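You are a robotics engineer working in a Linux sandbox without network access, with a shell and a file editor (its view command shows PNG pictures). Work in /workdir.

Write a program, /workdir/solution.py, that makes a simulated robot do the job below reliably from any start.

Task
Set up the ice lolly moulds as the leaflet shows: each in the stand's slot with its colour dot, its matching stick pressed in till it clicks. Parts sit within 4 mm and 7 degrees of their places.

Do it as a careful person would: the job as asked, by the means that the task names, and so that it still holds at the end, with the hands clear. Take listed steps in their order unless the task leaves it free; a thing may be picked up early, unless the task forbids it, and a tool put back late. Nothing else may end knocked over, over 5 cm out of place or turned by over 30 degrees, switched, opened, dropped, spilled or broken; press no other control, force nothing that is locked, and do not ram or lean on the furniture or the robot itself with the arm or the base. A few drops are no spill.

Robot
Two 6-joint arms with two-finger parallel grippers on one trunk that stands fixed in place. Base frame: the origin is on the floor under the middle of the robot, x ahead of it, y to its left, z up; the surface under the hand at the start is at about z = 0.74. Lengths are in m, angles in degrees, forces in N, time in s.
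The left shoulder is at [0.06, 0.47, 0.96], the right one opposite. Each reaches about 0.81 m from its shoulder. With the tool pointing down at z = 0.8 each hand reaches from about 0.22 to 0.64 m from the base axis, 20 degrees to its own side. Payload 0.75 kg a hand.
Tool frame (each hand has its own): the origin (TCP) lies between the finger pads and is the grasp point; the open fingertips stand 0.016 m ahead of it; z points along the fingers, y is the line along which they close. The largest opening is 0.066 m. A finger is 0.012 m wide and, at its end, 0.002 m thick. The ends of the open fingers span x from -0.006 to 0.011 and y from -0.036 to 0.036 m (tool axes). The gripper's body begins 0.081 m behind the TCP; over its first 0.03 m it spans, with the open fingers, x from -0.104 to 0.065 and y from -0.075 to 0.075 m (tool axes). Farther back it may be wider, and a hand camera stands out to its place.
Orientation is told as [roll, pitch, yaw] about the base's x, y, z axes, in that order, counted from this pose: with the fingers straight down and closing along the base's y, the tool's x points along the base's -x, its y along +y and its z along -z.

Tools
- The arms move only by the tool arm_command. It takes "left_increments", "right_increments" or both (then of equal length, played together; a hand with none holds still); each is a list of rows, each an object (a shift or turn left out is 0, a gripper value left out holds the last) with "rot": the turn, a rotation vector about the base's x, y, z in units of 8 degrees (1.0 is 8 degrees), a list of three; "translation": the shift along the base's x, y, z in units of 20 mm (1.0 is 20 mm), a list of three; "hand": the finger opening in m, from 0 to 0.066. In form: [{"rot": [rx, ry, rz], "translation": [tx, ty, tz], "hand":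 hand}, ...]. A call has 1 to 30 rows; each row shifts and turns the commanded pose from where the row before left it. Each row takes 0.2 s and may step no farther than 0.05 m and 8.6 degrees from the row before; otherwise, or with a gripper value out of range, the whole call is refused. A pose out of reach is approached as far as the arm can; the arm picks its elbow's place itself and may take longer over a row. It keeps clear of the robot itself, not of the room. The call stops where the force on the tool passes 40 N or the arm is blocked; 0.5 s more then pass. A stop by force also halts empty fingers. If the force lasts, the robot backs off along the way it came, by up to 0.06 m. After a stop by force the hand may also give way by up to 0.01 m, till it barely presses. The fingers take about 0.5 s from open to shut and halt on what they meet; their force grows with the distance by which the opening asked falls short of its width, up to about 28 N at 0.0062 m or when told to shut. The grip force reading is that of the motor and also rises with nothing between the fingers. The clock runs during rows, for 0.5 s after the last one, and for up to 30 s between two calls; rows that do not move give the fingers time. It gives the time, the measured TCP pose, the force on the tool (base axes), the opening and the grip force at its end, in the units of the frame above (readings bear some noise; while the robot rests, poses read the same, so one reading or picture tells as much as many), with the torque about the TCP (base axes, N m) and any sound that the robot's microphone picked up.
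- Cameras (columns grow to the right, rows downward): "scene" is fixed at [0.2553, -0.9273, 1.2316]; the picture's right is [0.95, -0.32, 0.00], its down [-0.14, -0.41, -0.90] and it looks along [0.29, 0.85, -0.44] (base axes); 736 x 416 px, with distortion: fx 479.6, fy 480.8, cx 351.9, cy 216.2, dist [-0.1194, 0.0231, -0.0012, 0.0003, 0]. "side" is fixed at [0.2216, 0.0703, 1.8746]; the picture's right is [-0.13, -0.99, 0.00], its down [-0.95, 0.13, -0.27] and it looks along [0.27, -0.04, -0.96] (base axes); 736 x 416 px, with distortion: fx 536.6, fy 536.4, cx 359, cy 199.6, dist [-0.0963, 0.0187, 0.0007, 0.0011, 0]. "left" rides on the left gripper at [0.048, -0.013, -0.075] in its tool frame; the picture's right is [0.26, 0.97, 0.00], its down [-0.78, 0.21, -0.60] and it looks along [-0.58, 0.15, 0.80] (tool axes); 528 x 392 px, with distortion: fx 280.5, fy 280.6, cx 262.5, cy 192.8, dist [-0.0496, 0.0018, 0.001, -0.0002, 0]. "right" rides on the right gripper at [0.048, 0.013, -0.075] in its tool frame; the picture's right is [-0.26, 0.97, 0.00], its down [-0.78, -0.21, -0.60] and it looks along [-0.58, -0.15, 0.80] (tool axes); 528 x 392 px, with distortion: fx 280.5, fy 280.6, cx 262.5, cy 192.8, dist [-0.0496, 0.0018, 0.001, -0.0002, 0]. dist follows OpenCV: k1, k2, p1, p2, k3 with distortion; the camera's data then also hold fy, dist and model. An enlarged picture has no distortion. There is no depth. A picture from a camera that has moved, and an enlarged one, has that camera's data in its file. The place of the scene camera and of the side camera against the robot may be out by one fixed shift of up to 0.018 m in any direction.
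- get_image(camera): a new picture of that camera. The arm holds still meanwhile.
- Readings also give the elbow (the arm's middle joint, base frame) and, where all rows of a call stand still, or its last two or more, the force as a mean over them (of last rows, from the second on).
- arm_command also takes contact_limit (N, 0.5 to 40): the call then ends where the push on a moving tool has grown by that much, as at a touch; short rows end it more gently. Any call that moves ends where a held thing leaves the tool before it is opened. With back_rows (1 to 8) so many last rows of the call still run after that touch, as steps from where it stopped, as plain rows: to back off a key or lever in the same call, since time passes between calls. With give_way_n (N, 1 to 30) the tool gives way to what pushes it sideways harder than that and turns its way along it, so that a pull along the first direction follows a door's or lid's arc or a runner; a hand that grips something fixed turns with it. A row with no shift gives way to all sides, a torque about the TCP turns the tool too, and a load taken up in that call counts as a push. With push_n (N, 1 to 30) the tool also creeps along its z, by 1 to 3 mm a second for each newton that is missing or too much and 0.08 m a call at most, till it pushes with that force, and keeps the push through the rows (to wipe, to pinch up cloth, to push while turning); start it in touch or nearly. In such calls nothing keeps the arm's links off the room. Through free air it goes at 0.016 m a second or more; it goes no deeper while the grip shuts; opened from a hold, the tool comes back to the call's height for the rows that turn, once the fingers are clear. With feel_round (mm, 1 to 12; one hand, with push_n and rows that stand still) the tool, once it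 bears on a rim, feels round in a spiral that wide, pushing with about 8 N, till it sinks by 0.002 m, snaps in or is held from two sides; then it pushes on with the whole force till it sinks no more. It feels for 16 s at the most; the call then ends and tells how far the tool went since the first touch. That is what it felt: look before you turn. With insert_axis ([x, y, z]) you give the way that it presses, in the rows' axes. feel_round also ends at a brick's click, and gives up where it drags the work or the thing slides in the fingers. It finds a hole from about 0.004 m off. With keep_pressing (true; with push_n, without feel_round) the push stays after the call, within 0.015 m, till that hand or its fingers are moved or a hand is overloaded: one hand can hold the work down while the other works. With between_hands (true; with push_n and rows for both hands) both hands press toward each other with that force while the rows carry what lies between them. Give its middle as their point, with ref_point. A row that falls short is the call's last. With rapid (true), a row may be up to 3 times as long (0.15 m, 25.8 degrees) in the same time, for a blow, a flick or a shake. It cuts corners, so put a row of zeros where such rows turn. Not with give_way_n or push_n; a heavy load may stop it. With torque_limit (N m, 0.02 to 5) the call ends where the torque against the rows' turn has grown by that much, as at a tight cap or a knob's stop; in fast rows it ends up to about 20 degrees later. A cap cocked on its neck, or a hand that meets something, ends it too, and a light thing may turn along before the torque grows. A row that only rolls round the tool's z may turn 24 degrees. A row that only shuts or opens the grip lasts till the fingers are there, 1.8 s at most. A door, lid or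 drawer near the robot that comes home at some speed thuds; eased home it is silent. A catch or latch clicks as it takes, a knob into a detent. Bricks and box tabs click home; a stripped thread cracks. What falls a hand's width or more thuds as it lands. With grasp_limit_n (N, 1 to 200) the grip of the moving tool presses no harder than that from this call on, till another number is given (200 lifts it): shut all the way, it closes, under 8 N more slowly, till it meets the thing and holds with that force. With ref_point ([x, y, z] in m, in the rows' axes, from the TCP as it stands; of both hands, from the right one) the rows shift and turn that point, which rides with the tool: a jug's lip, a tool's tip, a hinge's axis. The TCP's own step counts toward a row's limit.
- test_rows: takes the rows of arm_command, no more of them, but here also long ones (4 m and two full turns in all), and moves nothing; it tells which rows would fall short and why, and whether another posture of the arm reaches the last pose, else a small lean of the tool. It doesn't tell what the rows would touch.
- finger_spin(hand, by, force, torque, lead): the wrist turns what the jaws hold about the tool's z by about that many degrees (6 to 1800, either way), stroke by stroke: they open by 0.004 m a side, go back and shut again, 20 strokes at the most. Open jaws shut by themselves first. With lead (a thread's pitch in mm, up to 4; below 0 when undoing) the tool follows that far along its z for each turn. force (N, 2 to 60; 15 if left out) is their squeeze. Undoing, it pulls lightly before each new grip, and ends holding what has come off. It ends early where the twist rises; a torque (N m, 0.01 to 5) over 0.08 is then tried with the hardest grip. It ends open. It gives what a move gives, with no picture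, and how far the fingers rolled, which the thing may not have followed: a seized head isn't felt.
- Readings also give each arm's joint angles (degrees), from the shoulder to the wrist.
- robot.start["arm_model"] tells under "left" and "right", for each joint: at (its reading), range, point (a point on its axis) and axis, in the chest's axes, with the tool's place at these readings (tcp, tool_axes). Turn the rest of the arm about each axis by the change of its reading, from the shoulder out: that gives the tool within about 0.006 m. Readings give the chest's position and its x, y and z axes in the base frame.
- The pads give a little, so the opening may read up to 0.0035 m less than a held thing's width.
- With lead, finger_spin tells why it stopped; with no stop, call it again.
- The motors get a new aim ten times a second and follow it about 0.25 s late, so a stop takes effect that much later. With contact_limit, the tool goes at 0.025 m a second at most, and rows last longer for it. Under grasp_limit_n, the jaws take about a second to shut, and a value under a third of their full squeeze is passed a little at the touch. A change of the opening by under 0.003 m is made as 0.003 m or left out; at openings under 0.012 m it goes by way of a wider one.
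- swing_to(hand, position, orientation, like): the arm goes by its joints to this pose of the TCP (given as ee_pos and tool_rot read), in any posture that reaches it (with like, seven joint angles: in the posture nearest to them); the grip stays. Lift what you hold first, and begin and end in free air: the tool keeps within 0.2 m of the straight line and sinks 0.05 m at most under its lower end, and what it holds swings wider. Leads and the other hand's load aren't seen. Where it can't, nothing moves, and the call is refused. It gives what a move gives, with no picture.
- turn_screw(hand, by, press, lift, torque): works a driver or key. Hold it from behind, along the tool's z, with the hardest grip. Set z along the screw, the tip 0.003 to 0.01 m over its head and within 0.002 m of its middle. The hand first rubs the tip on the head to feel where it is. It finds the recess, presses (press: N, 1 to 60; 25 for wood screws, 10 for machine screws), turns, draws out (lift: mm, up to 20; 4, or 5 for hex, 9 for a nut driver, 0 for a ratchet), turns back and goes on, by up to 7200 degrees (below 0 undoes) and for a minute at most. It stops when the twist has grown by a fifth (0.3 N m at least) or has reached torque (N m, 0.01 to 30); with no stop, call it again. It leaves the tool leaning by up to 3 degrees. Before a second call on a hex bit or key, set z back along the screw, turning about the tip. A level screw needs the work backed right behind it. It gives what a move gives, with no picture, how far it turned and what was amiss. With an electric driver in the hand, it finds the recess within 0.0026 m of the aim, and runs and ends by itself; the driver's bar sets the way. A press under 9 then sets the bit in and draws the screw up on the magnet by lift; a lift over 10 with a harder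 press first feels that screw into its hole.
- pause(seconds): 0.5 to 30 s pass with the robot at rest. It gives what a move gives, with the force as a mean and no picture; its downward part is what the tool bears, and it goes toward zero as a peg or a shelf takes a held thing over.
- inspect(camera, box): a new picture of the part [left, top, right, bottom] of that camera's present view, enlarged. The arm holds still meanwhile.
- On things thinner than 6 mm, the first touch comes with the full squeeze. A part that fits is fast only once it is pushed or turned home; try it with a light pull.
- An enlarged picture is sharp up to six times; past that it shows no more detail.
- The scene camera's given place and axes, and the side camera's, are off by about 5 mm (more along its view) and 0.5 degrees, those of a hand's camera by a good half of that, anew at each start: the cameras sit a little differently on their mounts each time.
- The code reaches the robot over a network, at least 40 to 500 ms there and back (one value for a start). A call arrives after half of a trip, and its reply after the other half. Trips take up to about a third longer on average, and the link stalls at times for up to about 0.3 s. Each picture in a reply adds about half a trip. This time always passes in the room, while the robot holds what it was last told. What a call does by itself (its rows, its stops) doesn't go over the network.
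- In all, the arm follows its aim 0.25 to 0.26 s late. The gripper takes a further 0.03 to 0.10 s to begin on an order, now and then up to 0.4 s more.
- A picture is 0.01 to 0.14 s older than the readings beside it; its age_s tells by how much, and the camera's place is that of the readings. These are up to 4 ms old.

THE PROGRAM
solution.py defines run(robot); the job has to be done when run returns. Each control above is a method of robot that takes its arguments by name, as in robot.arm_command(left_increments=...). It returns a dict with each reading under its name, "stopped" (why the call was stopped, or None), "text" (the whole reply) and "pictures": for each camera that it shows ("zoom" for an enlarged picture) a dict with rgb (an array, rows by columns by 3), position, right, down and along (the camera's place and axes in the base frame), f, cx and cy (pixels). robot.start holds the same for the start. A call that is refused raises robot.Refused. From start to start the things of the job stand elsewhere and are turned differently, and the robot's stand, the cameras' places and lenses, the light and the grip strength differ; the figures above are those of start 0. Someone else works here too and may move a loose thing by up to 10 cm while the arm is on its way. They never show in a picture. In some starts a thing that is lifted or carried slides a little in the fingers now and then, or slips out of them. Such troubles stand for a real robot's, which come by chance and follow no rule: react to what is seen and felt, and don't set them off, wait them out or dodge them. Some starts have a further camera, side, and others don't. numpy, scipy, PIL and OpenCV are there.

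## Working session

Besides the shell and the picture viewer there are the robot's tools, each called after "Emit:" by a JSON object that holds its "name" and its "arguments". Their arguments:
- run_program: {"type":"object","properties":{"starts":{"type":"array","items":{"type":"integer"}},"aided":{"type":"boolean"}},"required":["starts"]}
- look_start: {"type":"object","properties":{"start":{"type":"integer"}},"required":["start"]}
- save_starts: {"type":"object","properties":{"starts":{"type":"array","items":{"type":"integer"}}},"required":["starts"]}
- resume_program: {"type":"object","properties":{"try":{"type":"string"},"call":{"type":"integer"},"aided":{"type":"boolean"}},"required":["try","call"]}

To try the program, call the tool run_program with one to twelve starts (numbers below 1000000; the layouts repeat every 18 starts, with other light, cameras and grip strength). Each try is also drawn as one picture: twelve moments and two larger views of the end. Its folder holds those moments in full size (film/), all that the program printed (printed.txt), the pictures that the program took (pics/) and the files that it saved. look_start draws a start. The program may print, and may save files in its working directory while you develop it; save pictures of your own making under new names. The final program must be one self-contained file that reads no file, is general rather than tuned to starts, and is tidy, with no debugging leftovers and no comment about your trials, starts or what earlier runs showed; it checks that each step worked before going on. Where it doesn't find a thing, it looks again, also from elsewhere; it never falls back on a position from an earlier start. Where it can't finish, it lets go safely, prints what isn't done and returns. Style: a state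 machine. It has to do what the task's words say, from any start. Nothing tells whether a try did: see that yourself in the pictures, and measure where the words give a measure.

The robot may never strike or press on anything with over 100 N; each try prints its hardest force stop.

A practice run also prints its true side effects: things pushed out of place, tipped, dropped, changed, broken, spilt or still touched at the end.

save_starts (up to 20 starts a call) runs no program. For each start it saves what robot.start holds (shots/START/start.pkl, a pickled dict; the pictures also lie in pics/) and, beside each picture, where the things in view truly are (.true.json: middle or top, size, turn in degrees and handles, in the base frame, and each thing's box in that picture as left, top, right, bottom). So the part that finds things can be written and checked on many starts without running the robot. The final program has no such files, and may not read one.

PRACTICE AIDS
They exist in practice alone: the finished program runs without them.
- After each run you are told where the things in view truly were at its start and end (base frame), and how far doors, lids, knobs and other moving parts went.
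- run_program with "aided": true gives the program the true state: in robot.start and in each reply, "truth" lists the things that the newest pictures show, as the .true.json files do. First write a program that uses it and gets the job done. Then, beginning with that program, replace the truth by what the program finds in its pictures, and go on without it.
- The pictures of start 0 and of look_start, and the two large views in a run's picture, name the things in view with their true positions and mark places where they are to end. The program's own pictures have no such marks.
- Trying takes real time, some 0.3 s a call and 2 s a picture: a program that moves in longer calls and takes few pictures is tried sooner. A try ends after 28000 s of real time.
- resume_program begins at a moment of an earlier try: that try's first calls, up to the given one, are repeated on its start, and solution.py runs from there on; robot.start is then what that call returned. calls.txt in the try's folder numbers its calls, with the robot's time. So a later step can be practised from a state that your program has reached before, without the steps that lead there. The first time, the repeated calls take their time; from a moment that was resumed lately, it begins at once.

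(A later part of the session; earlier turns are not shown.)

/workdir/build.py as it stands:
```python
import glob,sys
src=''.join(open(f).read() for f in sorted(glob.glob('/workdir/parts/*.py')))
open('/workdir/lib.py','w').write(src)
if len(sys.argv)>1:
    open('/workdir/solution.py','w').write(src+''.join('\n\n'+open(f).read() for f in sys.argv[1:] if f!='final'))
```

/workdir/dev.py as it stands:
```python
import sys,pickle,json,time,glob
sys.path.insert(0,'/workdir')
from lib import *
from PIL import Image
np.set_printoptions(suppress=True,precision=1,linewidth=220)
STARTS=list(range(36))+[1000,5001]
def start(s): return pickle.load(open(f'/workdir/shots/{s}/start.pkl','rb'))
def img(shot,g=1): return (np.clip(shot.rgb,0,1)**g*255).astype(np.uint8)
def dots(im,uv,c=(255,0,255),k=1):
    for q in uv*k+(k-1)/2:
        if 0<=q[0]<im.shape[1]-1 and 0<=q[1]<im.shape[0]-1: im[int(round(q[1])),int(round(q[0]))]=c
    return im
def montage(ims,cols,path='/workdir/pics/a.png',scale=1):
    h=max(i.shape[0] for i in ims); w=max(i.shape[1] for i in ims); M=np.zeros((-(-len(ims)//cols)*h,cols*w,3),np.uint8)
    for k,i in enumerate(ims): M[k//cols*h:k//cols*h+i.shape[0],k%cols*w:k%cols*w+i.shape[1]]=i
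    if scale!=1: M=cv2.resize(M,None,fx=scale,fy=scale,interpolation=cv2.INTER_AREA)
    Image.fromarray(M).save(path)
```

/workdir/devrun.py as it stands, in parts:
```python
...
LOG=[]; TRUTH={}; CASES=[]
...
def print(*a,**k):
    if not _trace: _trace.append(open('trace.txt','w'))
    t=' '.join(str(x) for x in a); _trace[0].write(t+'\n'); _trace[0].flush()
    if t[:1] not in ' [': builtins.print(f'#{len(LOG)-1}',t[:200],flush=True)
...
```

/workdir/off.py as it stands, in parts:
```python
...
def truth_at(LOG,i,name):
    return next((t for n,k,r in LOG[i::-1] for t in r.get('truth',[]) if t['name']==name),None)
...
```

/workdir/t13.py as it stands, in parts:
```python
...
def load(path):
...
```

```bash
cd /workdir && cat > t46.py <<'E'
# blade picks from the table: opening at shut, after lift; shift of stick during approach & shut
from off import *
import re
for d in sorted(sum((glob.glob(f'runs/{p}*/') for p in sys.argv[1:]),[])):
    tr=open(d+'trace.txt').read().split('\n'); LOG=pickle.load(open(d+'log.pkl','rb'))[0]
    for j,l in enumerate(tr):
        m=re.match(r'\[(\d+) \d+s\] grasp (\w+) stick (\w+) blade (.*?) \[',l)
        if not m: continue
        i0,c,h=int(m[1]),m[2],m[3]; nm=f'{c} lolly stick'
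        g=next((i for i in range(i0,min(i0+25,len(LOG))) if LOG[i][0]=='arm_command' and LOG[i][1].get(h+'_increments',[{}])[0].get('hand')==0),None)
        if g is None: continue
        t=[np.array(truth_at(LOG,i,nm)['centre'])*1e3 for i in (i0,g-1,g)]
        r,r2=LOG[g][2],LOG[g+1][2]; a=truth_at(LOG,g,nm); b=truth_at(LOG,g+1,nm)
        print(d[5:-1],c[0],m[4],f"o{r[h+'_opening']*1e3:.1f} f{r[h+'_finger_force']:.0f}>o{r2.get(h+'_opening',-1)*1e3:.1f} push{np.linalg.norm(t[1]-t[0]):.0f} shut{(t[2]-t[1])} tilt{a['tilt']:.0f}>{b['tilt']:.0f} z{r[h+'_ee_pos'][2]*1e3-t[2][2]:.0f}",'SLIP' if r2.get('stopped') else '')
    del LOG
E
python t46.py 026 027 028 > o1.txt; wc -l o1.txt; grep -v "tilt109>1[01][0-9] z[-0-9]* $" o1.txt | cut -c1-150; echo; grep "tilt109>1[01][0-9] z[-0-9]* $" o1.txt | head -24 | cut -c1-150
```

```text
123 o1.txt
026_start4 g c9.8 g2.2 w10 l100 wl18 gap2 o10.5 f18>o10.5 push0 shut[2. 1. 0.] tilt108>108 z15 
026_start4 p c14.8 g1.0 w11 l75 wl22 gap2 o10.1 f19>o10.1 push0 shut[1. 1. 1.] tilt98>98 z11 
026_start4 p c0.9 g0.0 w11 l105 wl5 gap30 o10.1 f19>o10.1 push0 shut[1. 0. 0.] tilt108>108 z21 
026_start5 o c9.8 g0.6 w11 l130 wl22 gap10 o10.1 f18>o0.0 push0 shut[1. 1. 0.] tilt109>109 z20 SLIP
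026_start6 r c8.0 g4.8 w12 l85 wl32 gap7 o10.5 f18>o10.5 push0 shut[2. 7. 2.] tilt106>106 z21 
026_start6 p c4.0 g1.0 w11 l95 wl19 gap10 o10.1 f18>o10.1 push0 shut[0. 0. 0.] tilt114>114 z26 
026_start7 g c12.5 g1.2 w10 l75 wl28 gap8 o10.5 f16>o10.5 push0 shut[0. 0. 0.] tilt97>97 z9 
026_start7 p c12.7 g0.6 w11 l75 wl35 gap10 o10.4 f17>o10.4 push0 shut[0. 0. 0.] tilt108>109 z22 
026_start7 r c9.3 g1.0 w11 l90 wl19 gap1 o10.1 f17>o10.2 push0 shut[0. 0. 0.] tilt109>149 z22 
026_start7 b c1.3 g0.0 w3 l120 wl5 gap8 o3.1 f18>o3.1 push0 shut[0. 0. 1.] tilt116>116 z21 
026_start7 r c6.0 g3.0 w8 l105 wl52 gap9 o6.2 f19>o3.1 push0 shut[1. 2. 5.] tilt106>108 z14 
027_start10 g c0.9 g0.0 w11 l95 wl4 gap29 o10.0 f18>o10.0 push0 shut[0. 0. 0.] tilt99>99 z12 
027_start10 r c6.6 g3.0 w8 l105 wl56 gap5 o4.3 f21>o3.0 push0 shut[3. 1. 8.] tilt105>111 z14 
027_start10 b c1.1 g0.0 w11 l90 wl8 gap11 o10.0 f18>o10.0 push0 shut[ 0. -1.  0.] tilt97>97 z14 
027_start11 y c6.8 g1.8 w10 l115 wl11 gap13 o10.5 f19>o10.5 push0 shut[1. 0. 0.] tilt114>114 z22 
027_start11 p c9.3 g0.0 w11 l85 wl12 gap18 o10.0 f17>o10.0 push0 shut[0. 0. 0.] tilt97>97 z14 
027_start4 g c9.2 g2.2 w10 l100 wl18 gap2 o10.5 f18>o10.5 push0 shut[1. 2. 0.] tilt108>120 z15 
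027_start4 b c10.3 g3.0 w12 l85 wl26 gap3 o10.1 f19>o10.1 push0 shut[-2.  6.  3.] tilt105>126 z22 
027_start4 p c15.0 g1.0 w11 l75 wl23 gap2 o10.1 f18>o10.1 push0 shut[1. 1. 1.] tilt98>97 z9 
027_start4 p c0.9 g0.0 w11 l105 wl5 gap30 o10.1 f18>o0.0 push0 shut[1. 1. 0.] tilt107>73 z19 SLIP
027_start7 g c12.7 g1.2 w10 l75 wl27 gap9 o10.5 f16>o10.5 push0 shut[2. 1. 0.] tilt97>97 z10 
027_start7 r c12.3 g7.6 w15 l77 wl32 gap3 o10.1 f17>o10.2 push0 shut[-15.  11.   4.] tilt102>121 z18 
027_start7 b c1.1 g0.0 w11 l115 wl5 gap9 o10.2 f16>o10.2 push0 shut[1. 2. 1.] tilt113>114 z23 
027_start8 g c0.9 g0.0 w11 l115 wl4 gap30 o10.1 f18>o10.1 push0 shut[0. 0. 0.] tilt114>114 z22 
027_start8 r c19.5 g2.2 w10 l85 wl27 gap-5 o10.5 f19>o10.1 push10 shut[0. 0. 0.] tilt106>103 z25 
027_start8 b c11.8 g2.2 w10 l85 wl28 gap8 o10.5 f16>o10.5 push0 shut[0. 0. 0.] tilt108>109 z20 
027_start8 y c17.8 g8.2 w10 l135 wl42 gap-1 o9.7 f18>o3.1 push1 shut[1. 0. 1.] tilt111>131 z25 
027_start9 g c1.1 g0.0 w11 l95 wl3 gap30 o10.1 f19>o10.1 push0 shut[0. 0. 0.] tilt97>97 z12 
027_start9 r c1.9 g0.0 w11 l110 wl1 gap24 o10.1 f18>o10.1 push0 shut[-1.  0.  0.] tilt107>107 z16 
027_start9 b c4.6 g0.6 w11 l75 wl34 gap7 o10.1 f18>o10.1 push0 shut[0. 0. 0.] tilt109>96 z13 
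027_start9 y c9.4 g0.0 w11 l85 wl13 gap19 o10.1 f19>o10.1 push0 shut[0. 0. 0.] tilt97>97 z15 
027_start9 p c0.9 g0.0 w11 l110 wl0 gap22 o10.1 f20>o10.1 push0 shut[0. 1. 0.] tilt107>106 z16 
027_start9 o c9.1 g0.0 w11 l110 wl10 gap24 o10.1 f18>o10.1 push0 shut[2. 1. 0.] tilt104>104 z16 
028_start11 r c1.7 g0.0 w11 l105 wl6 gap14 o10.0 f17>o10.3 push0 shut[0. 0. 0.] tilt108>109 z18 
028_start11 y c11.1 g1.8 w10 l115 wl11 gap14 o10.5 f16>o10.5 push0 shut[1. 0. 0.] tilt114>114 z22 
028_start11 y c1.1 g0.0 w11 l110 wl2 gap15 o10.0 f18>o10.0 push0 shut[ 0. -1.  0.] tilt108>108 z17 
028_start11 p c9.3 g0.0 w11 l80 wl17 gap12 o10.0 f17>o10.0 push0 shut[0. 0. 0.] tilt97>97 z14 
028_start13 b c9.1 g1.6 w11 l130 wl22 gap5 o9.9 f18>o10.1 push0 shut[ 1. -1.  0.] tilt105>105 z20 
028_start13 y c1.9 g0.0 w11 l90 wl8 gap9 o10.1 f18>o10.1 push0 shut[0. 0. 0.] tilt97>97 z14 
028_start13 p c4.9 g1.8 w10 l110 wl22 gap16 o10.7 f15>o10.4 push0 shut[1. 0. 0.] tilt108>108 z17 
028_start13 o c16.4 g4.8 w12 l70 wl15 gap9 o10.7 f17>o10.4 push0 shut[-2. -2.  1.] tilt71>71 z2 
028_start14 r c3.7 g1.0 w11 l85 wl13 gap5 o10.2 f16>o10.2 push0 shut[-1.  0.  0.] tilt98>98 z11 
028_start14 b c13.7 g3.0 w9 l100 wl37 gap20 o8.3 f21>o3.1 push0 shut[ 0. -1.  4.] tilt107>107 z19 
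028_start14 y c1.4 g0.0 w11 l145 wl30 gap8 o10.1 f18>o10.1 push0 shut[2. 3. 1.] tilt115>115 z22 
028_start15 g c10.4 g5.6 w14 l123 wl24 gap7 o10.4 f19>o10.4 push0 shut[1. 7. 1.] tilt110>109 z17 
028_start15 o c5.2 g1.2 w10 l70 wl30 gap9 o10.4 f18>o10.4 push0 shut[-1.  1.  1.] tilt97>97 z18 
028_start16 r c3.3 g0.6 w11 l115 wl9 gap7 o10.1 f18>o0.0 push0 shut[-1.  2.  0.] tilt108>109 z19 SLIP
028_start16 r c6.7 g4.2 w12 l110 wl11 gap7 o9.4 f18>o9.4 push0 shut[-1. -5.  0.] tilt109>97 z9 
028_start16 p c9.0 g0.0 w11 l100 wl2 gap30 o10.1 f18>o10.1 push0 shut[0. 1. 0.] tilt97>97 z14 
028_start17 o c10.2 g1.0 w11 l130 wl21 gap2 o10.0 f18>o10.0 push0 shut[0. 0. 0.] tilt108>109 z23 

026_start4 r c2.0 g0.0 w11 l115 wl7 gap30 o10.1 f19>o10.1 push0 shut[4. 2. 0.] tilt109>109 z21 
026_start4 o c13.0 g2.4 w10 l105 wl27 gap11 o10.3 f19>o10.3 push0 shut[1. 0. 0.] tilt109>108 z18 
026_start4 o c1.0 g0.0 w11 l105 wl4 gap30 o10.1 f19>o10.1 push0 shut[ 0. -2.  0.] tilt109>109 z23 
026_start5 o c12.4 g2.8 w10 l125 wl26 gap8 o10.6 f17>o10.6 push0 shut[0. 0. 0.] tilt109>109 z19 
026_start5 g c0.9 g0.0 w11 l105 wl4 gap9 o10.1 f18>o10.1 push0 shut[-1.  0.  0.] tilt109>109 z18 
026_start5 r c7.3 g2.8 w10 l95 wl26 gap3 o10.6 f18>o10.6 push0 shut[2. 0. 1.] tilt109>109 z14 
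026_start5 p c11.8 g1.6 w11 l120 wl13 gap7 o10.1 f18>o10.1 push0 shut[0. 0. 0.] tilt109>109 z16 
026_start5 p c1.1 g0.0 w11 l135 wl26 gap16 o10.1 f19>o10.1 push0 shut[ 1. -1.  0.] tilt109>108 z14 
026_start5 o c0.9 g0.0 w11 l110 wl2 gap24 o10.1 f18>o10.1 push0 shut[1. 0. 0.] tilt109>109 z17 
026_start6 g c1.0 g0.0 w11 l115 wl6 gap11 o10.1 f18>o10.1 push0 shut[0. 0. 0.] tilt109>109 z20 
026_start6 b c1.1 g0.0 w11 l105 wl4 gap19 o10.1 f18>o10.1 push0 shut[0. 0. 0.] tilt109>106 z20 
026_start6 y c3.6 g1.0 w11 l105 wl4 gap6 o10.1 f17>o10.1 push0 shut[1. 0. 0.] tilt109>109 z24 
026_start6 o c9.9 g0.0 w11 l95 wl14 gap9 o10.1 f18>o10.1 push0 shut[0. 0. 0.] tilt109>108 z19 
026_start6 o c1.1 g0.0 w11 l120 wl11 gap17 o10.1 f18>o10.1 push0 shut[ 0. -1.  0.] tilt109>109 z21 
026_start7 g c0.9 g0.0 w11 l95 wl14 gap10 o10.1 f18>o10.1 push0 shut[ 1. -1.  0.] tilt109>108 z20 
026_start7 y c1.8 g0.0 w11 l95 wl14 gap30 o10.2 f17>o10.2 push0 shut[1. 0. 0.] tilt109>109 z19 
026_start7 p c1.8 g0.0 w11 l100 wl9 gap30 o10.1 f17>o10.1 push0 shut[ 0. -1.  0.] tilt109>109 z23 
026_start7 o c9.2 g0.0 w11 l110 wl3 gap20 o10.1 f17>o10.1 push0 shut[0. 1. 0.] tilt109>109 z20 
026_start7 o c1.1 g0.0 w11 l105 wl4 gap12 o10.1 f18>o10.1 push0 shut[1. 0. 0.] tilt109>108 z21 
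027_start10 y c4.5 g2.4 w10 l115 wl28 gap11 o10.3 f18>o10.3 push0 shut[0. 0. 0.] tilt109>109 z19 
027_start10 p c5.1 g0.6 w11 l90 wl21 gap5 o10.3 f19>o10.3 push0 shut[ 0. -1.  0.] tilt109>109 z21 
027_start10 o c10.8 g1.2 w10 l120 wl18 gap10 o10.5 f18>o10.5 push0 shut[0. 1. 0.] tilt109>109 z19 
027_start10 o c0.9 g0.0 w11 l120 wl11 gap22 o10.0 f19>o10.0 push0 shut[1. 0. 0.] tilt109>109 z21 
027_start11 r c1.7 g0.0 w11 l110 wl5 gap13 o10.3 f17>o10.3 push0 shut[0. 0. 0.] tilt109>109 z19 
```

```bash
cd /workdir && python build.py devrun.py && rm -rf runs/01[4-9]_* runs/02[0-5]_*/log.pkl; df -h /workdir | tail -1; free -m | head -2
```

```text
/dev/vda        252G   13G   69G  16% /
               total        used        free      shared  buff/cache   available
Mem:            3984         388        1529          13        2312        3595
```

Emit:
{"name": "run_program", "arguments": {"starts": [12,17,36,37,38,39,40,41], "aided": true}}

```text
start 12: the program ran to its end; ended at 1118 s after 660 calls; force stops 0; side effects: none; picture: runs/029_start12/film.png
truly, at the start (base frame, m): lolly stand middle [0.551, 0.01, 0.762], turned -90.0 degrees; red lolly mould middle [0.626, 0.394, 0.785], turned 108.0 degrees; orange lolly mould middle [0.429, 0.328, 0.754], turned -6.0 degrees; yellow lolly mould middle [0.533, 0.335, 0.785], turned -87.0 degrees; green lolly mould middle [0.524, 0.273, 0.785], turned -24.0 degrees; blue lolly mould middle [0.751, 0.326, 0.754], turned 170.0 degrees; purple lolly mould middle [0.593, 0.217, 0.785], turned -7.0 degrees; red lolly stick middle [0.457, -0.384, 0.76], turned -175.0 degrees; orange lolly stick middle [0.453, -0.071, 0.76], turned -34.0 degrees; yellow lolly stick middle [0.447, -0.195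, 0.76], turned 50.0 degrees; green lolly stick middle [0.704, -0.128, 0.76], turned -170.0 degrees; blue lolly stick middle [0.692, -0.345, 0.768], turned -159.0 degrees; purple lolly stick middle [0.454, -0.285, 0.76], turned 137.0 degrees; grey drainer middle [0.589, -0.3, 0.771], turned -89.0 degrees; square white board middle [0.576, 0.32, 0.744], turned -96.0 degrees
truly, at the end (base frame, m): lolly stand middle [0.554, 0.01, 0.762], turned -90.0 degrees; red lolly mould middle [0.554, 0.087, 0.784], turned 90.0 degrees; orange lolly mould middle [0.553, -0.12, 0.784], turned 90.0 degrees; yellow lolly mould middle [0.554, -0.017, 0.784], turned -91.0 degrees; green lolly mould middle [0.555, 0.141, 0.784], turned -90.0 degrees; blue lolly mould middle [0.553, 0.036, 0.784], turned 90.0 degrees; purple lolly mould middle [0.554, -0.068, 0.784], turned -91.0 degrees; red lolly stick middle [0.554, 0.087, 0.817], turned 90.0 degrees; orange lolly stick middle [0.553, -0.12, 0.817], turned 89.0 degrees; yellow lolly stick middle [0.554, -0.017, 0.817], turned 89.0 degrees; green lolly stick middle [0.555, 0.141, 0.817], turned 90.0 degrees; blue lolly stick middle [0.553, 0.036, 0.817], turned 90.0 degrees; purple lolly stick middle [0.554, -0.068, 0.817], turned -90.0 degrees; white cake box right front ear middle [0.311, 0.649, 0.741], turned to -0.0 degrees (shut 90.0, open 0.0); folded orange t-shirt middle [0.555, -0.575, 0.771], turned -89.0 degrees; square white board middle [0.577, 0.32, 0.744], turned -96.0 degrees
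truly, parts that move: white cake box right back ear turns from 90 (shut) to 0 (open) degrees: 0 at the start, 0 to 0 on the way, 0 at the end; white cake box right front ear turns from 90 (shut) to 0 (open) degrees: -0 at the start, -0 to -0 on the way, -0 at the end; white cake box right side turns from 90 (shut) to 0 (open) degrees: -0 at the start, -0 to -0 on the way, -0 at the end; white cake box right lid wing turns from 90 (shut) to 0 (open) degrees: 0 at the start, 0 to 0 on the way, 0 at the end
#52 green stick, grasp: something is in the way
#330 orange mould, insert: something is in the way
#660 All six moulds and sticks are in place.
#660 END 1430s gm 1/0 rm 1/0 bm 1/0 ym 1/0 pm 0/0 om 1/0 gs 1/0 rs 1/0 bs 1/0 ys 1/0 ps 0/0 os 1/0

start 17: the program ran to its end; ended at 865 s after 498 calls; force stops 0; side effects: none; picture: runs/029_start17/film.png
truly, at the start (base frame, m): lolly stand middle [0.502, 0.105, 0.762], turned -96.0 degrees; red lolly mould middle [0.378, 0.306, 0.777], turned 180.0 degrees; orange lolly mould middle [0.462, 0.326, 0.785], turned -123.0 degrees; yellow lolly mould middle [0.511, 0.469, 0.785], turned 67.0 degrees; green lolly mould middle [0.665, 0.555, 0.777], turned 48.0 degrees; blue lolly mould middle [0.651, 0.353, 0.785], turned -81.0 degrees; purple lolly mould middle [0.309, 0.38, 0.777], turned 66.0 degrees; red lolly stick middle [0.41, -0.257, 0.768], turned -10.0 degrees; orange lolly stick middle [0.602, -0.193, 0.768], turned 102.0 degrees; yellow lolly stick middle [0.486, -0.334, 0.76], turned -177.0 degrees; green lolly stick middle [0.369, -0.144, 0.76], turned 87.0 degrees; blue lolly stick middle [0.397, 0.006, 0.76], turned -91.0 degrees; purple lolly stick middle [0.593, 0.053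, 0.76], turned -1.0 degrees; grey drainer middle [0.51, -0.195, 0.771], turned -89.0 degrees; square white board middle [0.545, 0.4, 0.744], turned -90.0 degrees; lolly leaflet middle [0.779, 0.079, 0.873], turned -87.0 degrees
truly, at the end (base frame, m): lolly stand middle [0.501, 0.105, 0.762], turned -96.0 degrees; red lolly mould middle [0.51, 0.183, 0.784], turned 84.0 degrees; orange lolly mould middle [0.487, -0.025, 0.784], turned -96.0 degrees; yellow lolly mould middle [0.499, 0.08, 0.784], turned -96.0 degrees; green lolly mould middle [0.515, 0.234, 0.784], turned 84.0 degrees; blue lolly mould middle [0.504, 0.13, 0.784], turned -96.0 degrees; purple lolly mould middle [0.492, 0.029, 0.784], turned 84.0 degrees; red lolly stick middle [0.51, 0.183, 0.817], turned -97.0 degrees; orange lolly stick middle [0.487, -0.025, 0.817], turned -97.0 degrees; yellow lolly stick middle [0.499, 0.08, 0.817], turned 84.0 degrees; green lolly stick middle [0.515, 0.234, 0.817], turned -96.0 degrees; blue lolly stick middle [0.504, 0.13, 0.817], turned -96.0 degrees; purple lolly stick middle [0.492, 0.029, 0.817], turned -95.0 degrees; folded orange t-shirt middle [0.474, -0.47, 0.771], turned -88.0 degrees; folded grey t-shirt middle [0.484, -0.465, 0.75], turned -91.0 degrees; square white board middle [0.545, 0.4, 0.744], turned -90.0 degrees
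truly, parts that move: white cake box right lid wing turns from 90 (shut) to 0 (open) degrees: 0 at the start, 0 to 0 on the way, 0 at the end; white cake box right back ear turns from 90 (shut) to 0 (open) degrees: 0 at the start, 0 to 0 on the way, 0 at the end; white cake box lid flap turns from 90 (shut) to 0 (open) degrees: 0 at the start, 0 to 0 on the way, 0 at the end
#498 All six moulds and sticks are in place.
#498 END 1224s gm 1/0 rm 1/0 bm 1/0 ym 1/0 pm 2/0 om 1/0 gs 1/0 rs 1/0 bs 1/0 ys 1/0 ps 2/0 os 1/0

start 36: the program ran to its end; ended at 1397 s after 787 calls; force stops 0; side effects: none; picture: runs/029_start36/film.png
truly, at the start (base frame, m): lolly stand middle [0.493, -0.052, 0.762], turned -91.0 degrees; red lolly mould middle [0.463, 0.357, 0.785], turned -90.0 degrees; orange lolly mould middle [0.474, 0.241, 0.785], turned -135.0 degrees; yellow lolly mould middle [0.549, 0.421, 0.777], turned -172.0 degrees; green lolly mould middle [0.701, 0.262, 0.754], turned 180.0 degrees; blue lolly mould middle [0.29, 0.108, 0.777], turned 174.0 degrees; purple lolly mould middle [0.565, 0.305, 0.785], turned 1.0 degrees; red lolly stick middle [0.398, -0.21, 0.76], turned -54.0 degrees; orange lolly stick middle [0.679, -0.333, 0.759], turned 162.0 degrees; yellow lolly stick middle [0.44, -0.354, 0.768], turned 1.0 degrees; green lolly stick middle [0.681, -0.425, 0.759], turned -148.0 degrees; blue lolly stick middle [0.398, -0.445, 0.759], turned 22.0 degrees; purple lolly stick middle [0.58, -0.202, 0.76], turned 37.0 degrees; grey drainer middle [0.539, -0.353, 0.771], turned -91.0 degrees; square white board middle [0.545, 0.25, 0.744], turned -90.0 degrees
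truly, at the end (base frame, m): lolly stand middle [0.493, -0.052, 0.762], turned -91.0 degrees; red lolly mould middle [0.493, 0.026, 0.784], turned -91.0 degrees; orange lolly mould middle [0.491, -0.181, 0.784], turned -91.0 degrees; yellow lolly mould middle [0.492, -0.078, 0.784], turned 90.0 degrees; green lolly mould middle [0.494, 0.077, 0.784], turned 90.0 degrees; blue lolly mould middle [0.492, -0.026, 0.784], turned -91.0 degrees; purple lolly mould middle [0.491, -0.129, 0.784], turned -91.0 degrees; red lolly stick middle [0.493, 0.026, 0.817], turned -91.0 degrees; orange lolly stick middle [0.491, -0.181, 0.817], turned 89.0 degrees; yellow lolly stick middle [0.492, -0.078, 0.817], turned -91.0 degrees; green lolly stick middle [0.494, 0.077, 0.817], turned -90.0 degrees; blue lolly stick middle [0.492, -0.026, 0.817], turned -91.0 degrees; purple lolly stick middle [0.491, -0.129, 0.817], turned -91.0 degrees; grey drainer middle [0.539, -0.353, 0.771], turned -91.0 degrees; white cake box right side middle [0.368, 0.599, 0.741], turned to -0.0 degrees (shut 90.0, open 0.0); white cake box right front ear middle [0.261, 0.599, 0.741], turned to -0.0 degrees (shut 90.0, open 0.0)
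truly, parts that move: white cake box right lid wing turns from 90 (shut) to 0 (open) degrees: 0 at the start, 0 to 0 on the way, 0 at the end; white cake box right back ear turns from 90 (shut) to 0 (open) degrees: 0 at the start, 0 to 0 on the way, 0 at the end; white cake box right side turns from 90 (shut) to 0 (open) degrees: -0 at the start, -0 to -0 on the way, -0 at the end; white cake box right front ear turns from 90 (shut) to 0 (open) degrees: -0 at the start, -0 to -0 on the way, -0 at the end
#319 green stick, grasp: stopped in row 6 (right hand): the held thing left the tool; the commanded pose is now the measured one
#368 green stick, grasp: stopped in row 7 (right hand): the held thing left the tool; the commanded pose is now the measured one
#668 purple stick, hand_over: the fingers have not got it
#787 All six moulds and sticks are in place.
#787 END 1674s gm 2/0 rm 1/0 bm 1/0 ym 1/0 pm 1/0 om 1/0 gs 2/0 rs 1/0 bs 2/0 ys 1/0 ps 1/0 os 1/0

start 37: the program ran to its end; ended at 1076 s after 552 calls; force stops 0; side effects: none; picture: runs/029_start37/film.png
truly, at the start (base frame, m): lolly stand middle [0.481, 0.05, 0.762], turned -92.0 degrees; red lolly mould middle [0.578, 0.437, 0.785], turned -39.0 degrees; orange lolly mould middle [0.447, 0.343, 0.785], turned 60.0 degrees; yellow lolly mould middle [0.596, 0.264, 0.785], turned -24.0 degrees; green lolly mould middle [0.628, 0.544, 0.777], turned -109.0 degrees; blue lolly mould middle [0.373, 0.202, 0.777], turned -138.0 degrees; purple lolly mould middle [0.744, 0.35, 0.777], turned 133.0 degrees; red lolly stick middle [0.422, -0.175, 0.768], turned 83.0 degrees; orange lolly stick middle [0.386, -0.267, 0.759], turned 14.0 degrees; yellow lolly stick middle [0.668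, -0.257, 0.759], turned 149.0 degrees; green lolly stick middle [0.628, -0.376, 0.76], turned -97.0 degrees; blue lolly stick middle [0.499, -0.396, 0.768], turned -86.0 degrees; purple lolly stick middle [0.604, -0.117, 0.764], turned 34.0 degrees; square white board middle [0.532, 0.352, 0.744], turned -87.0 degrees; grey drainer middle [0.527, -0.251, 0.771], turned -88.0 degrees; lolly leaflet middle [0.786, 0.075, 0.873], turned -95.0 degrees
truly, at the end (base frame, m): lolly stand middle [0.482, 0.05, 0.762], turned -92.0 degrees; red lolly mould middle [0.485, 0.128, 0.784], turned -92.0 degrees; orange lolly mould middle [0.477, -0.08, 0.784], turned 88.0 degrees; yellow lolly mould middle [0.481, 0.025, 0.784], turned -91.0 degrees; green lolly mould middle [0.486, 0.18, 0.784], turned -92.0 degrees; blue lolly mould middle [0.483, 0.076, 0.784], turned 87.0 degrees; purple lolly mould middle [0.479, -0.028, 0.784], turned 88.0 degrees; red lolly stick middle [0.485, 0.128, 0.817], turned -93.0 degrees; orange lolly stick middle [0.477, -0.08, 0.817], turned 89.0 degrees; yellow lolly stick middle [0.481, 0.025, 0.817], turned 89.0 degrees; green lolly stick middle [0.486, 0.18, 0.817], turned -93.0 degrees; blue lolly stick middle [0.483, 0.076, 0.817], turned 87.0 degrees; purple lolly stick middle [0.479, -0.028, 0.817], turned 89.0 degrees; folded orange t-shirt middle [0.505, -0.525, 0.771], turned -89.0 degrees; folded grey t-shirt middle [0.515, -0.521, 0.75], turned -91.0 degrees; square white board middle [0.532, 0.352, 0.744], turned -87.0 degrees
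truly, parts that move: white cake box right side turns from 90 (shut) to 0 (open) degrees: -0 at the start, -0 to -0 on the way, -0 at the end; white cake box right front ear turns from 90 (shut) to 0 (open) degrees: -0 at the start, -0 to -0 on the way, -0 at the end; white cake box right lid wing turns from 90 (shut) to 0 (open) degrees: 0 at the start, 0 to 0 on the way, 0 at the end; white cake box right back ear turns from 90 (shut) to 0 (open) degrees: 0 at the start, 0 to 0 on the way, 0 at the end
#552 All six moulds and sticks are in place.
#552 END 1393s gm 1/0 rm 0/0 bm 0/0 ym 1/0 pm 0/0 om 0/0 gs 1/0 rs 1/0 bs 1/0 ys 1/0 ps 1/0 os 1/0

start 38: the program ran to its end; ended at 867 s after 520 calls; force stops 0; side effects: none; picture: runs/029_start38/film.png
truly, at the start (base frame, m): lolly stand middle [0.495, 0.05, 0.762], turned -90.0 degrees; red lolly mould middle [0.514, 0.304, 0.785], turned 66.0 degrees; orange lolly mould middle [0.307, 0.369, 0.777], turned -68.0 degrees; yellow lolly mould middle [0.596, 0.325, 0.785], turned 51.0 degrees; green lolly mould middle [0.635, 0.406, 0.785], turned 151.0 degrees; blue lolly mould middle [0.567, 0.546, 0.777], turned 99.0 degrees; purple lolly mould middle [0.568, 0.203, 0.777], turned -4.0 degrees; red lolly stick middle [0.688, -0.285, 0.76], turned -75.0 degrees; orange lolly stick middle [0.407, -0.284, 0.76], turned 139.0 degrees; yellow lolly stick middle [0.663, -0.383, 0.759], turned 168.0 degrees; green lolly stick middle [0.414, -0.196, 0.759], turned 0.0 degrees; blue lolly stick middle [0.628, -0.111, 0.759], turned -49.0 degrees; purple lolly stick middle [0.537, -0.389, 0.76], turned 171.0 degrees; square white board middle [0.545, 0.35, 0.744], turned -90.0 degrees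; grey drainer middle [0.542, -0.252, 0.771], turned -94.0 degrees; lolly leaflet middle [0.78, 0.034, 0.873], turned -94.0 degrees
truly, at the end (base frame, m): lolly stand middle [0.495, 0.05, 0.762], turned -90.0 degrees; red lolly mould middle [0.495, 0.127, 0.784], turned -90.0 degrees; orange lolly mould middle [0.494, -0.079, 0.784], turned -90.0 degrees; yellow lolly mould middle [0.495, 0.024, 0.784], turned -90.0 degrees; green lolly mould middle [0.495, 0.179, 0.784], turned 90.0 degrees; blue lolly mould middle [0.496, 0.075, 0.784], turned -90.0 degrees; purple lolly mould middle [0.495, -0.028, 0.784], turned -89.0 degrees; red lolly stick middle [0.495, 0.127, 0.817], turned -90.0 degrees; orange lolly stick middle [0.407, -0.284, 0.76], turned 139.0 degrees; yellow lolly stick middle [0.495, 0.024, 0.817], turned -90.0 degrees; green lolly stick middle [0.495, 0.179, 0.817], turned -89.0 degrees; blue lolly stick middle [0.496, 0.075, 0.817], turned 90.0 degrees; purple lolly stick middle [0.241, -0.333, 0.76], turned -114.0 degrees; folded orange t-shirt middle [0.484, -0.523, 0.771], turned -92.0 degrees; folded grey t-shirt middle [0.494, -0.523, 0.75], turned -95.0 degrees; square white board middle [0.545, 0.35, 0.744], turned -90.0 degrees
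truly, parts that move: white cake box right side turns from 90 (shut) to 0 (open) degrees: -0 at the start, -0 to -0 on the way, -0 at the end; white cake box right front ear turns from 90 (shut) to 0 (open) degrees: -0 at the start, -0 to -0 on the way, -0 at the end; white cake box right lid wing turns from 90 (shut) to 0 (open) degrees: 0 at the start, 0 to 0 on the way, 0 at the end; white cake box right back ear turns from 90 (shut) to 0 (open) degrees: 0 at the start, 0 to 0 on the way, 0 at the end
#501 purple stick, insert: out of reach
#503 purple stick, recover: out of reach
#505 purple stick, recover: out of reach
#507 purple stick, recover: out of reach
#509 purple stick, recover: out of reach
#511 purple stick, recover: out of reach
#513 purple stick, recover: out of reach
#515 purple stick, recover: out of reach
#520 Not done: purple stick, orange stick
#520 END 1222s gm 1/0 rm 1/0 bm 1/0 ym 0/0 pm 0/0 om 1/0 gs 1/0 rs 1/0 bs 1/0 ys 0/0 ps 401/109 os 229/109

start 39: the program ran to its end; ended at 1187 s after 656 calls; force stops 0; side effects: none; picture: runs/029_start39/film.png
truly, at the start (base frame, m): lolly stand middle [0.495, 0.05, 0.762], turned -90.0 degrees; red lolly mould middle [0.439, 0.535, 0.777], turned 100.0 degrees; orange lolly mould middle [0.371, 0.342, 0.754], turned -162.0 degrees; yellow lolly mould middle [0.623, 0.359, 0.785], turned 107.0 degrees; green lolly mould middle [0.576, 0.211, 0.777], turned 105.0 degrees; blue lolly mould middle [0.689, 0.5, 0.777], turned -170.0 degrees; purple lolly mould middle [0.382, 0.259, 0.754], turned 172.0 degrees; red lolly stick middle [0.439, -0.188, 0.768], turned -110.0 degrees; orange lolly stick middle [0.438, -0.39, 0.758], turned 91.0 degrees; yellow lolly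 stick middle [0.578, -0.048, 0.767], turned -3.0 degrees; green lolly stick middle [0.652, -0.276, 0.768], turned -149.0 degrees; blue lolly stick middle [0.459, -0.258, 0.768], turned 31.0 degrees; purple lolly stick middle [0.521, -0.359, 0.803], turned -29.0 degrees; grey drainer middle [0.545, -0.25, 0.771], turned -90.0 degrees
truly, at the end (base frame, m): lolly stand middle [0.495, 0.05, 0.762], turned -90.0 degrees; red lolly mould middle [0.496, 0.127, 0.784], turned 90.0 degrees; orange lolly mould middle [0.495, -0.08, 0.784], turned 89.0 degrees; yellow lolly mould middle [0.495, 0.024, 0.784], turned 90.0 degrees; green lolly mould middle [0.496, 0.179, 0.784], turned 90.0 degrees; blue lolly mould middle [0.495, 0.076, 0.784], turned 90.0 degrees; purple lolly mould middle [0.496, -0.027, 0.784], turned 90.0 degrees; red lolly stick middle [0.496, 0.127, 0.817], turned 90.0 degrees; orange lolly stick middle [0.495, -0.08, 0.817], turned 90.0 degrees; yellow lolly stick middle [0.495, 0.024, 0.817], turned 90.0 degrees; green lolly stick middle [0.496, 0.179, 0.817], turned 90.0 degrees; blue lolly stick middle [0.495, 0.076, 0.817], turned -89.0 degrees; purple lolly stick middle [0.496, -0.027, 0.817], turned 90.0 degrees; folded orange t-shirt middle [0.505, -0.525, 0.771], turned -89.0 degrees; folded grey t-shirt middle [0.515, -0.521, 0.75], turned -91.0 degrees; square white board middle [0.545, 0.35, 0.744], turned -90.0 degrees
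truly, parts that move: white cake box right side turns from 90 (shut) to 0 (open) degrees: -0 at the start, -0 to -0 on the way, -0 at the end; white cake box right front ear turns from 90 (shut) to 0 (open) degrees: -0 at the start, -0 to -0 on the way, -0 at the end; white cake box right back ear turns from 90 (shut) to 0 (open) degrees: 0 at the start, 0 to 0 on the way, 0 at the end; white cake box right lid wing turns from 90 (shut) to 0 (open) degrees: 0 at the start, 0 to 0 on the way, 0 at the end
#543 orange stick, approach: it does not lie as expected
#656 All six moulds and sticks are in place.
#656 END 1493s gm 1/0 rm 1/0 bm 0/0 ym 0/0 pm 1/0 om 0/0 gs 1/0 rs 1/0 bs 0/0 ys 0/0 ps 1/0 os 0/0

start 40: the program ran to its end; ended at 1448 s after 798 calls; force stops 0; side effects: none; picture: runs/029_start40/film.png
truly, at the start (base frame, m): lolly stand middle [0.495, -0.05, 0.762], turned -90.0 degrees; red lolly mould middle [0.689, 0.255, 0.754], turned -27.0 degrees; orange lolly mould middle [0.592, 0.41, 0.777], turned 156.0 degrees; yellow lolly mould middle [0.555, 0.176, 0.785], turned -144.0 degrees; green lolly mould middle [0.545, 0.416, 0.762], turned -20.0 degrees; blue lolly mould middle [0.368, 0.158, 0.754], turned -159.0 degrees; purple lolly mould middle [0.372, 0.327, 0.754], turned -39.0 degrees; red lolly stick middle [0.4, -0.175, 0.76], turned -61.0 degrees; orange lolly stick middle [0.614, -0.128, 0.76], turned -9.0 degrees; yellow lolly stick middle [0.402, -0.272, 0.76], turned 127.0 degrees; green lolly stick middle [0.466, -0.502, 0.76], turned 155.0 degrees; blue lolly stick middle [0.619, -0.395, 0.768], turned -165.0 degrees; purple lolly stick middle [0.674, -0.339, 0.759], turned -165.0 degrees; square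 white board middle [0.529, 0.247, 0.744], turned -91.0 degrees; grey drainer middle [0.545, -0.35, 0.771], turned -90.0 degrees
truly, at the end (base frame, m): lolly stand middle [0.494, -0.05, 0.762], turned -90.0 degrees; red lolly mould middle [0.493, 0.029, 0.784], turned 90.0 degrees; orange lolly mould middle [0.496, -0.179, 0.784], turned 90.0 degrees; yellow lolly mould middle [0.494, -0.075, 0.784], turned -90.0 degrees; green lolly mould middle [0.494, 0.08, 0.784], turned -89.0 degrees; blue lolly mould middle [0.495, -0.024, 0.784], turned 90.0 degrees; purple lolly mould middle [0.496, -0.127, 0.784], turned 90.0 degrees; red lolly stick middle [0.493, 0.029, 0.817], turned 90.0 degrees; orange lolly stick middle [0.496, -0.179, 0.817], turned 90.0 degrees; yellow lolly stick middle [0.494, -0.075, 0.817], turned -90.0 degrees; green lolly stick middle [0.494, 0.08, 0.817], turned -90.0 degrees; blue lolly stick middle [0.495, -0.024, 0.817], turned -91.0 degrees; purple lolly stick middle [0.496, -0.127, 0.817], turned 90.0 degrees; grey drainer middle [0.542, -0.346, 0.771], turned -91.0 degrees; white cake box right side middle [0.368, 0.599, 0.741], turned to -0.0 degrees (shut 90.0, open 0.0); white cake box right front ear middle [0.261, 0.6, 0.741], turned to -0.0 degrees (shut 90.0, open 0.0)
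truly, parts that move: white cake box right lid wing turns from 90 (shut) to 0 (open) degrees: 0 at the start, 0 to 0 on the way, 0 at the end; white cake box right back ear turns from 90 (shut) to 0 (open) degrees: 0 at the start, 0 to 0 on the way, 0 at the end; white cake box right side turns from 90 (shut) to 0 (open) degrees: -0 at the start, -0 to -0 on the way, -0 at the end; white cake box right front ear turns from 90 (shut) to 0 (open) degrees: -0 at the start, -0 to -0 on the way, -0 at the end; white cake box lid turns from 90 (shut) to 0 (open) degrees: 0 at the start, 0 to 0 on the way, 0 at the end
#103 green mould, lower: it does not go down
#485 blue stick, approach: it does not lie as expected
#532 blue stick, grasp: the fingers have not got it
#538 blue stick, approach: it does not lie as expected
#798 All six moulds and sticks are in place.
#798 END 1726s gm 0/0 rm 1/0 bm 1/0 ym 1/0 pm 2/0 om 2/0 gs 0/0 rs 1/0 bs 1/0 ys 1/0 ps 2/0 os 2/0

start 41: the program ran to its end; ended at 1608 s after 798 calls; force stops 0; side effects: none; picture: runs/029_start41/film.png
truly, at the start (base frame, m): lolly stand middle [0.456, -0.053, 0.762], turned -82.0 degrees; red lolly mould middle [0.58, 0.189, 0.785], turned 25.0 degrees; orange lolly mould middle [0.618, 0.103, 0.777], turned -73.0 degrees; yellow lolly mould middle [0.452, 0.173, 0.785], turned 93.0 degrees; green lolly mould middle [0.33, 0.158, 0.777], turned -126.0 degrees; blue lolly mould middle [0.312, 0.304, 0.777], turned -148.0 degrees; purple lolly mould middle [0.446, 0.446, 0.777], turned 72.0 degrees; red lolly stick middle [0.687, -0.335, 0.76], turned -70.0 degrees; orange lolly stick middle [0.555, -0.028, 0.76], turned 37.0 degrees; yellow lolly stick middle [0.44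, -0.496, 0.76], turned 140.0 degrees; green lolly stick middle [0.402, -0.356, 0.76], turned -158.0 degrees; blue lolly stick middle [0.498, -0.362, 0.804], turned -91.0 degrees; purple lolly stick middle [0.677, -0.466, 0.76], turned 19.0 degrees; grey drainer middle [0.546, -0.363, 0.771], turned -91.0 degrees
truly, at the end (base frame, m): lolly stand middle [0.456, -0.055, 0.762], turned -82.0 degrees; red lolly mould middle [0.446, 0.023, 0.784], turned -83.0 degrees; orange lolly mould middle [0.473, -0.184, 0.784], turned -83.0 degrees; yellow lolly mould middle [0.46, -0.08, 0.784], turned 98.0 degrees; green lolly mould middle [0.44, 0.074, 0.784], turned -83.0 degrees; blue lolly mould middle [0.452, -0.029, 0.784], turned -82.0 degrees; purple lolly mould middle [0.467, -0.131, 0.784], turned 97.0 degrees; red lolly stick middle [0.446, 0.023, 0.817], turned 98.0 degrees; orange lolly stick middle [0.473, -0.184, 0.817], turned -83.0 degrees; yellow lolly stick middle [0.46, -0.08, 0.817], turned -82.0 degrees; green lolly stick middle [0.44, 0.074, 0.817], turned -82.0 degrees; blue lolly stick middle [0.452, -0.029, 0.817], turned -82.0 degrees; purple lolly stick middle [0.467, -0.131, 0.817], turned 98.0 degrees; grey drainer middle [0.546, -0.363, 0.771], turned -91.0 degrees; white cake box right side middle [0.368, 0.599, 0.741], turned to -0.0 degrees (shut 90.0, open 0.0); white cake box right front ear middle [0.261, 0.599, 0.741], turned to -0.0 degrees (shut 90.0, open 0.0)
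truly, parts that move: white cake box right lid wing turns from 90 (shut) to 0 (open) degrees: 0 at the start, 0 to 0 on the way, 0 at the end; white cake box right back ear turns from 90 (shut) to 0 (open) degrees: 0 at the start, 0 to 0 on the way, 0 at the end; white cake box right side turns from 90 (shut) to 0 (open) degrees: -0 at the start, -0 to -0 on the way, -0 at the end; white cake box right front ear turns from 90 (shut) to 0 (open) degrees: -0 at the start, -0 to -0 on the way, -0 at the end
#54 orange stick, grasp: stopped in row 7 (right hand): the held thing left the tool; the commanded pose is now the measured one
#176 red mould, lower: it does not go down
#387 green stick, grasp: stopped in row 5 (right hand): the held thing left the tool; the commanded pose is now the measured one
#697 orange stick, grasp: stopped in row 8 (left hand): the held thing left the tool; the commanded pose is now the measured one
#798 All six moulds and sticks are in place.
#798 END 1787s gm 2/0 rm 1/0 bm 0/0 ym 1/0 pm 1/0 om 1/0 gs 2/0 rs 1/0 bs 1/0 ys 1/0 ps 1/0 os 1/0
```

```bash
cd /workdir; tail -42 runs/029_start38/trace.txt | cut -c1-210 | head -34; python t46.py 029_start36 029_start41 | cut -c1-150
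```

```text
[425 1064s] put_back left o20.9 l30 F[-1.2, 2.8, 2.4] [307, 0, 874] 40 94 true [303, 2, 873] 39 -86
[430 1080s] choose after purple stick None true [374, 335, 760] 109 93
[430 1080s] search
     study purple stick [376. 336. 759.] True [376, 336, 760] 109 -86 true [374, 335, 760] 109 93 # 466
[466 1134s] choose after purple stick [376, 336, 760] 109 -86 true [374, 335, 760] 109 93
[466 1135s] approach purple stick left blade c2.0 g0.0 w11 l115 wl6 gap30 [376, 336, 760] 109 -86 true [374, 335, 760] 109 93
     recognised #468 ok s0.98 n263 L323 fits2 [-0.1  0.2  0.6 -0.5  1.8 -0.7] [-0.72]
[469 1142s] grasp purple stick left blade c2.0 g0.0 w11 l115 wl6 gap30 [376, 336, 760] 109 -92 true [374, 335, 760] 109 93
     still_there #470 ok s0.92 n193 L226 fits1 [-0.1 -0.8 -0.1  0.3 -0.3  0.1] 
[479 1151s] carry left o10.1 l115 F[-1.1, 0.0, -5.0] [376, 335, 821] 109 -90 true [374, 335, 821] 109 93
     seen_in_hand #480 ok s0.96 n296 L201 fits1 [ 0.3 -0.1  0.2 -1.   0.7 -1.2] 
[480 1152s] hand_over left o10.1 l114 F[-1.1, 0.0, -5.0] [376, 335, 821] 108 -86 true [374, 335, 821] 109 93
     seen_in_hand #483 ok s0.93 n285 L208 fits1 [-0.   0.1 -0.2 -1.2 -0.3  0.1] 
     seen_in_hand #485 ok s1.00 n138 L202 fits1 [-0.9 -2.7  1.8  0.8 -0.3  0.1] 
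     seen_in_hand #487 ok s1.00 n173 L190 fits1 [ 0.6 -0.2  0.4 -0.1  0.3  0. ] 
[494 1176s] carry right o8.8 l20 F[-4.3, -4.3, 2.6] [313, 77, 867] 65 -145 true [309, 78, 870] 66 35
     seen_in_hand #495 ok s1.00 n105 L99 fits1 [-0.1  0.4 -1.2  0.2 -0.5 -0.2] 
[495 1176s] aim right o8.8 l20 F[-4.3, -4.3, 2.6] [313, 76, 867] 65 -144 true [309, 78, 870] 66 35
     stand_seen #499 ok s0.00 n139 L0 fits1 [ 0.8 -0.4  0.4 -0.1  0.1 -0.1] 
     seen_in_hand #499 ok s0.97 n97 L109 fits1 [ 2.2 -0.1  2.8 -0.6  4.7  0.4] 
     seen_in_slot #499 ok s1.00 n182 L378 fits1 [ 0.   0.4 -0.1 -0.1 -0.3  0.3] 
[500 1194s] insert right o8.8 l16 F[-8.5, -9.6, -1.9] [500, -29, 874] 0 91 true [494, -29, 875] 1 -89
     seen_in_hand #501 ok s0.93 n114 L115 fits1 [ 0.4 -0.2 -2.5  2.4  0.1  0.3] 
purple stick, insert: out of reach
[501 1194s] recover right o8.8 l16 F[-8.5, -9.6, -1.9] [498, -28, 877] 2 91 true [494, -29, 875] 1 -89
purple stick, recover: out of reach
[503 1197s] recover right o8.8 l16 F[6.4, 6.5, 0.6] [500, -29, 873] 2 91 true [494, -29, 872] 1 -89
purple stick, recover: out of reach
[505 1200s] recover right o8.8 l16 F[2.1, 3.1, 0.9] [500, -29, 874] 2 91 true [494, -29, 872] 1 -89
purple stick, recover: out of reach
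[507 1202s] recover right o8.8 l16 F[3.5, 3.1, 0.4] [500, -29, 874] 2 91 true [494, -29, 872] 1 -89
purple stick, recover: out of reach
[509 1204s] recover right o8.8 l16 F[2.0, 3.7, -0.1] [500, -29, 874] 2 91 true [494, -29, 872] 1 -89
purple stick, recover: out of reach
029_start36 g c1.8 g0.0 w11 l75 wl23 gap18 o10.0 f18>o0.0 push0 shut[-1.  0.  0.] tilt97>109 z11 SLIP
029_start36 g c2.1 g0.0 w11 l75 wl34 gap11 o10.0 f19>o0.0 push0 shut[1. 0. 0.] tilt109>109 z20 SLIP
029_start36 g c8.2 g3.6 w12 l70 wl40 gap4 o10.0 f18>o10.0 push0 shut[-7.  6.  0.] tilt109>109 z21 
029_start36 r c1.9 g0.0 w11 l120 wl11 gap30 o10.0 f19>o10.0 push0 shut[0. 1. 0.] tilt109>109 z20 
029_start36 b c3.2 g0.0 w11 l95 wl3 gap30 o10.0 f19>o10.0 push0 shut[0. 0. 0.] tilt97>97 z13 
029_start36 y c9.2 g0.0 w11 l110 wl1 gap25 o10.0 f19>o10.0 push0 shut[0. 0. 0.] tilt109>96 z20 
029_start36 y c1.1 g0.0 w11 l110 wl3 gap20 o10.0 f19>o10.0 push0 shut[0. 0. 0.] tilt109>109 z20 
029_start36 p c10.4 g1.0 w11 l110 wl1 gap7 o10.0 f18>o10.0 push0 shut[-1.  1.  0.] tilt109>109 z18 
029_start36 p c0.9 g0.0 w11 l100 wl9 gap28 o10.0 f18>o10.0 push0 shut[ 0. -1.  0.] tilt109>109 z19 
029_start36 o c10.8 g0.6 w11 l75 wl24 gap15 o10.0 f19>o10.0 push0 shut[-1. -1.  0.] tilt97>97 z10 
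029_start36 o c1.0 g0.0 w11 l120 wl11 gap29 o10.0 f19>o10.0 push0 shut[0. 0. 0.] tilt109>109 z20 
029_start41 o c9.7 g0.0 w11 l125 wl16 gap10 o10.2 f18>o0.0 push0 shut[1. 1. 0.] tilt109>109 z19 SLIP
029_start41 o c10.7 g1.2 w10 l125 wl21 gap9 o10.6 f16>o10.6 push0 shut[-1.  2.  1.] tilt108>108 z20 
029_start41 g c0.9 g0.0 w11 l100 wl9 gap12 o10.2 f18>o0.0 push0 shut[1. 1. 0.] tilt109>109 z18 SLIP
029_start41 g c1.7 g0.6 w11 l90 wl21 gap11 o10.2 f17>o10.2 push0 shut[0. 1. 0.] tilt109>109 z19 
029_start41 r c5.2 g1.2 w10 l105 wl15 gap6 o10.6 f16>o10.6 push0 shut[0. 0. 0.] tilt109>108 z18 
029_start41 y c11.8 g1.0 w11 l90 wl19 gap6 o10.2 f19>o10.2 push0 shut[1. 0. 0.] tilt109>109 z12 
029_start41 y c1.1 g0.0 w11 l80 wl29 gap11 o10.2 f18>o10.2 push0 shut[0. 0. 0.] tilt109>121 z15 
029_start41 p c11.9 g1.6 w11 l120 wl13 gap7 o10.2 f17>o10.2 push0 shut[0. 0. 0.] tilt109>108 z16 
029_start41 p c1.1 g0.0 w11 l135 wl26 gap14 o10.2 f17>o10.2 push0 shut[ 0. -1.  0.] tilt109>109 z16 
029_start41 o c0.9 g0.0 w11 l110 wl2 gap21 o10.2 f18>o0.0 push0 shut[1. 1. 0.] tilt108>109 z17 SLIP
029_start41 o c1.0 g0.0 w11 l90 wl19 gap13 o10.2 f17>o10.2 push0 shut[0. 0. 0.] tilt109>109 z16 
```

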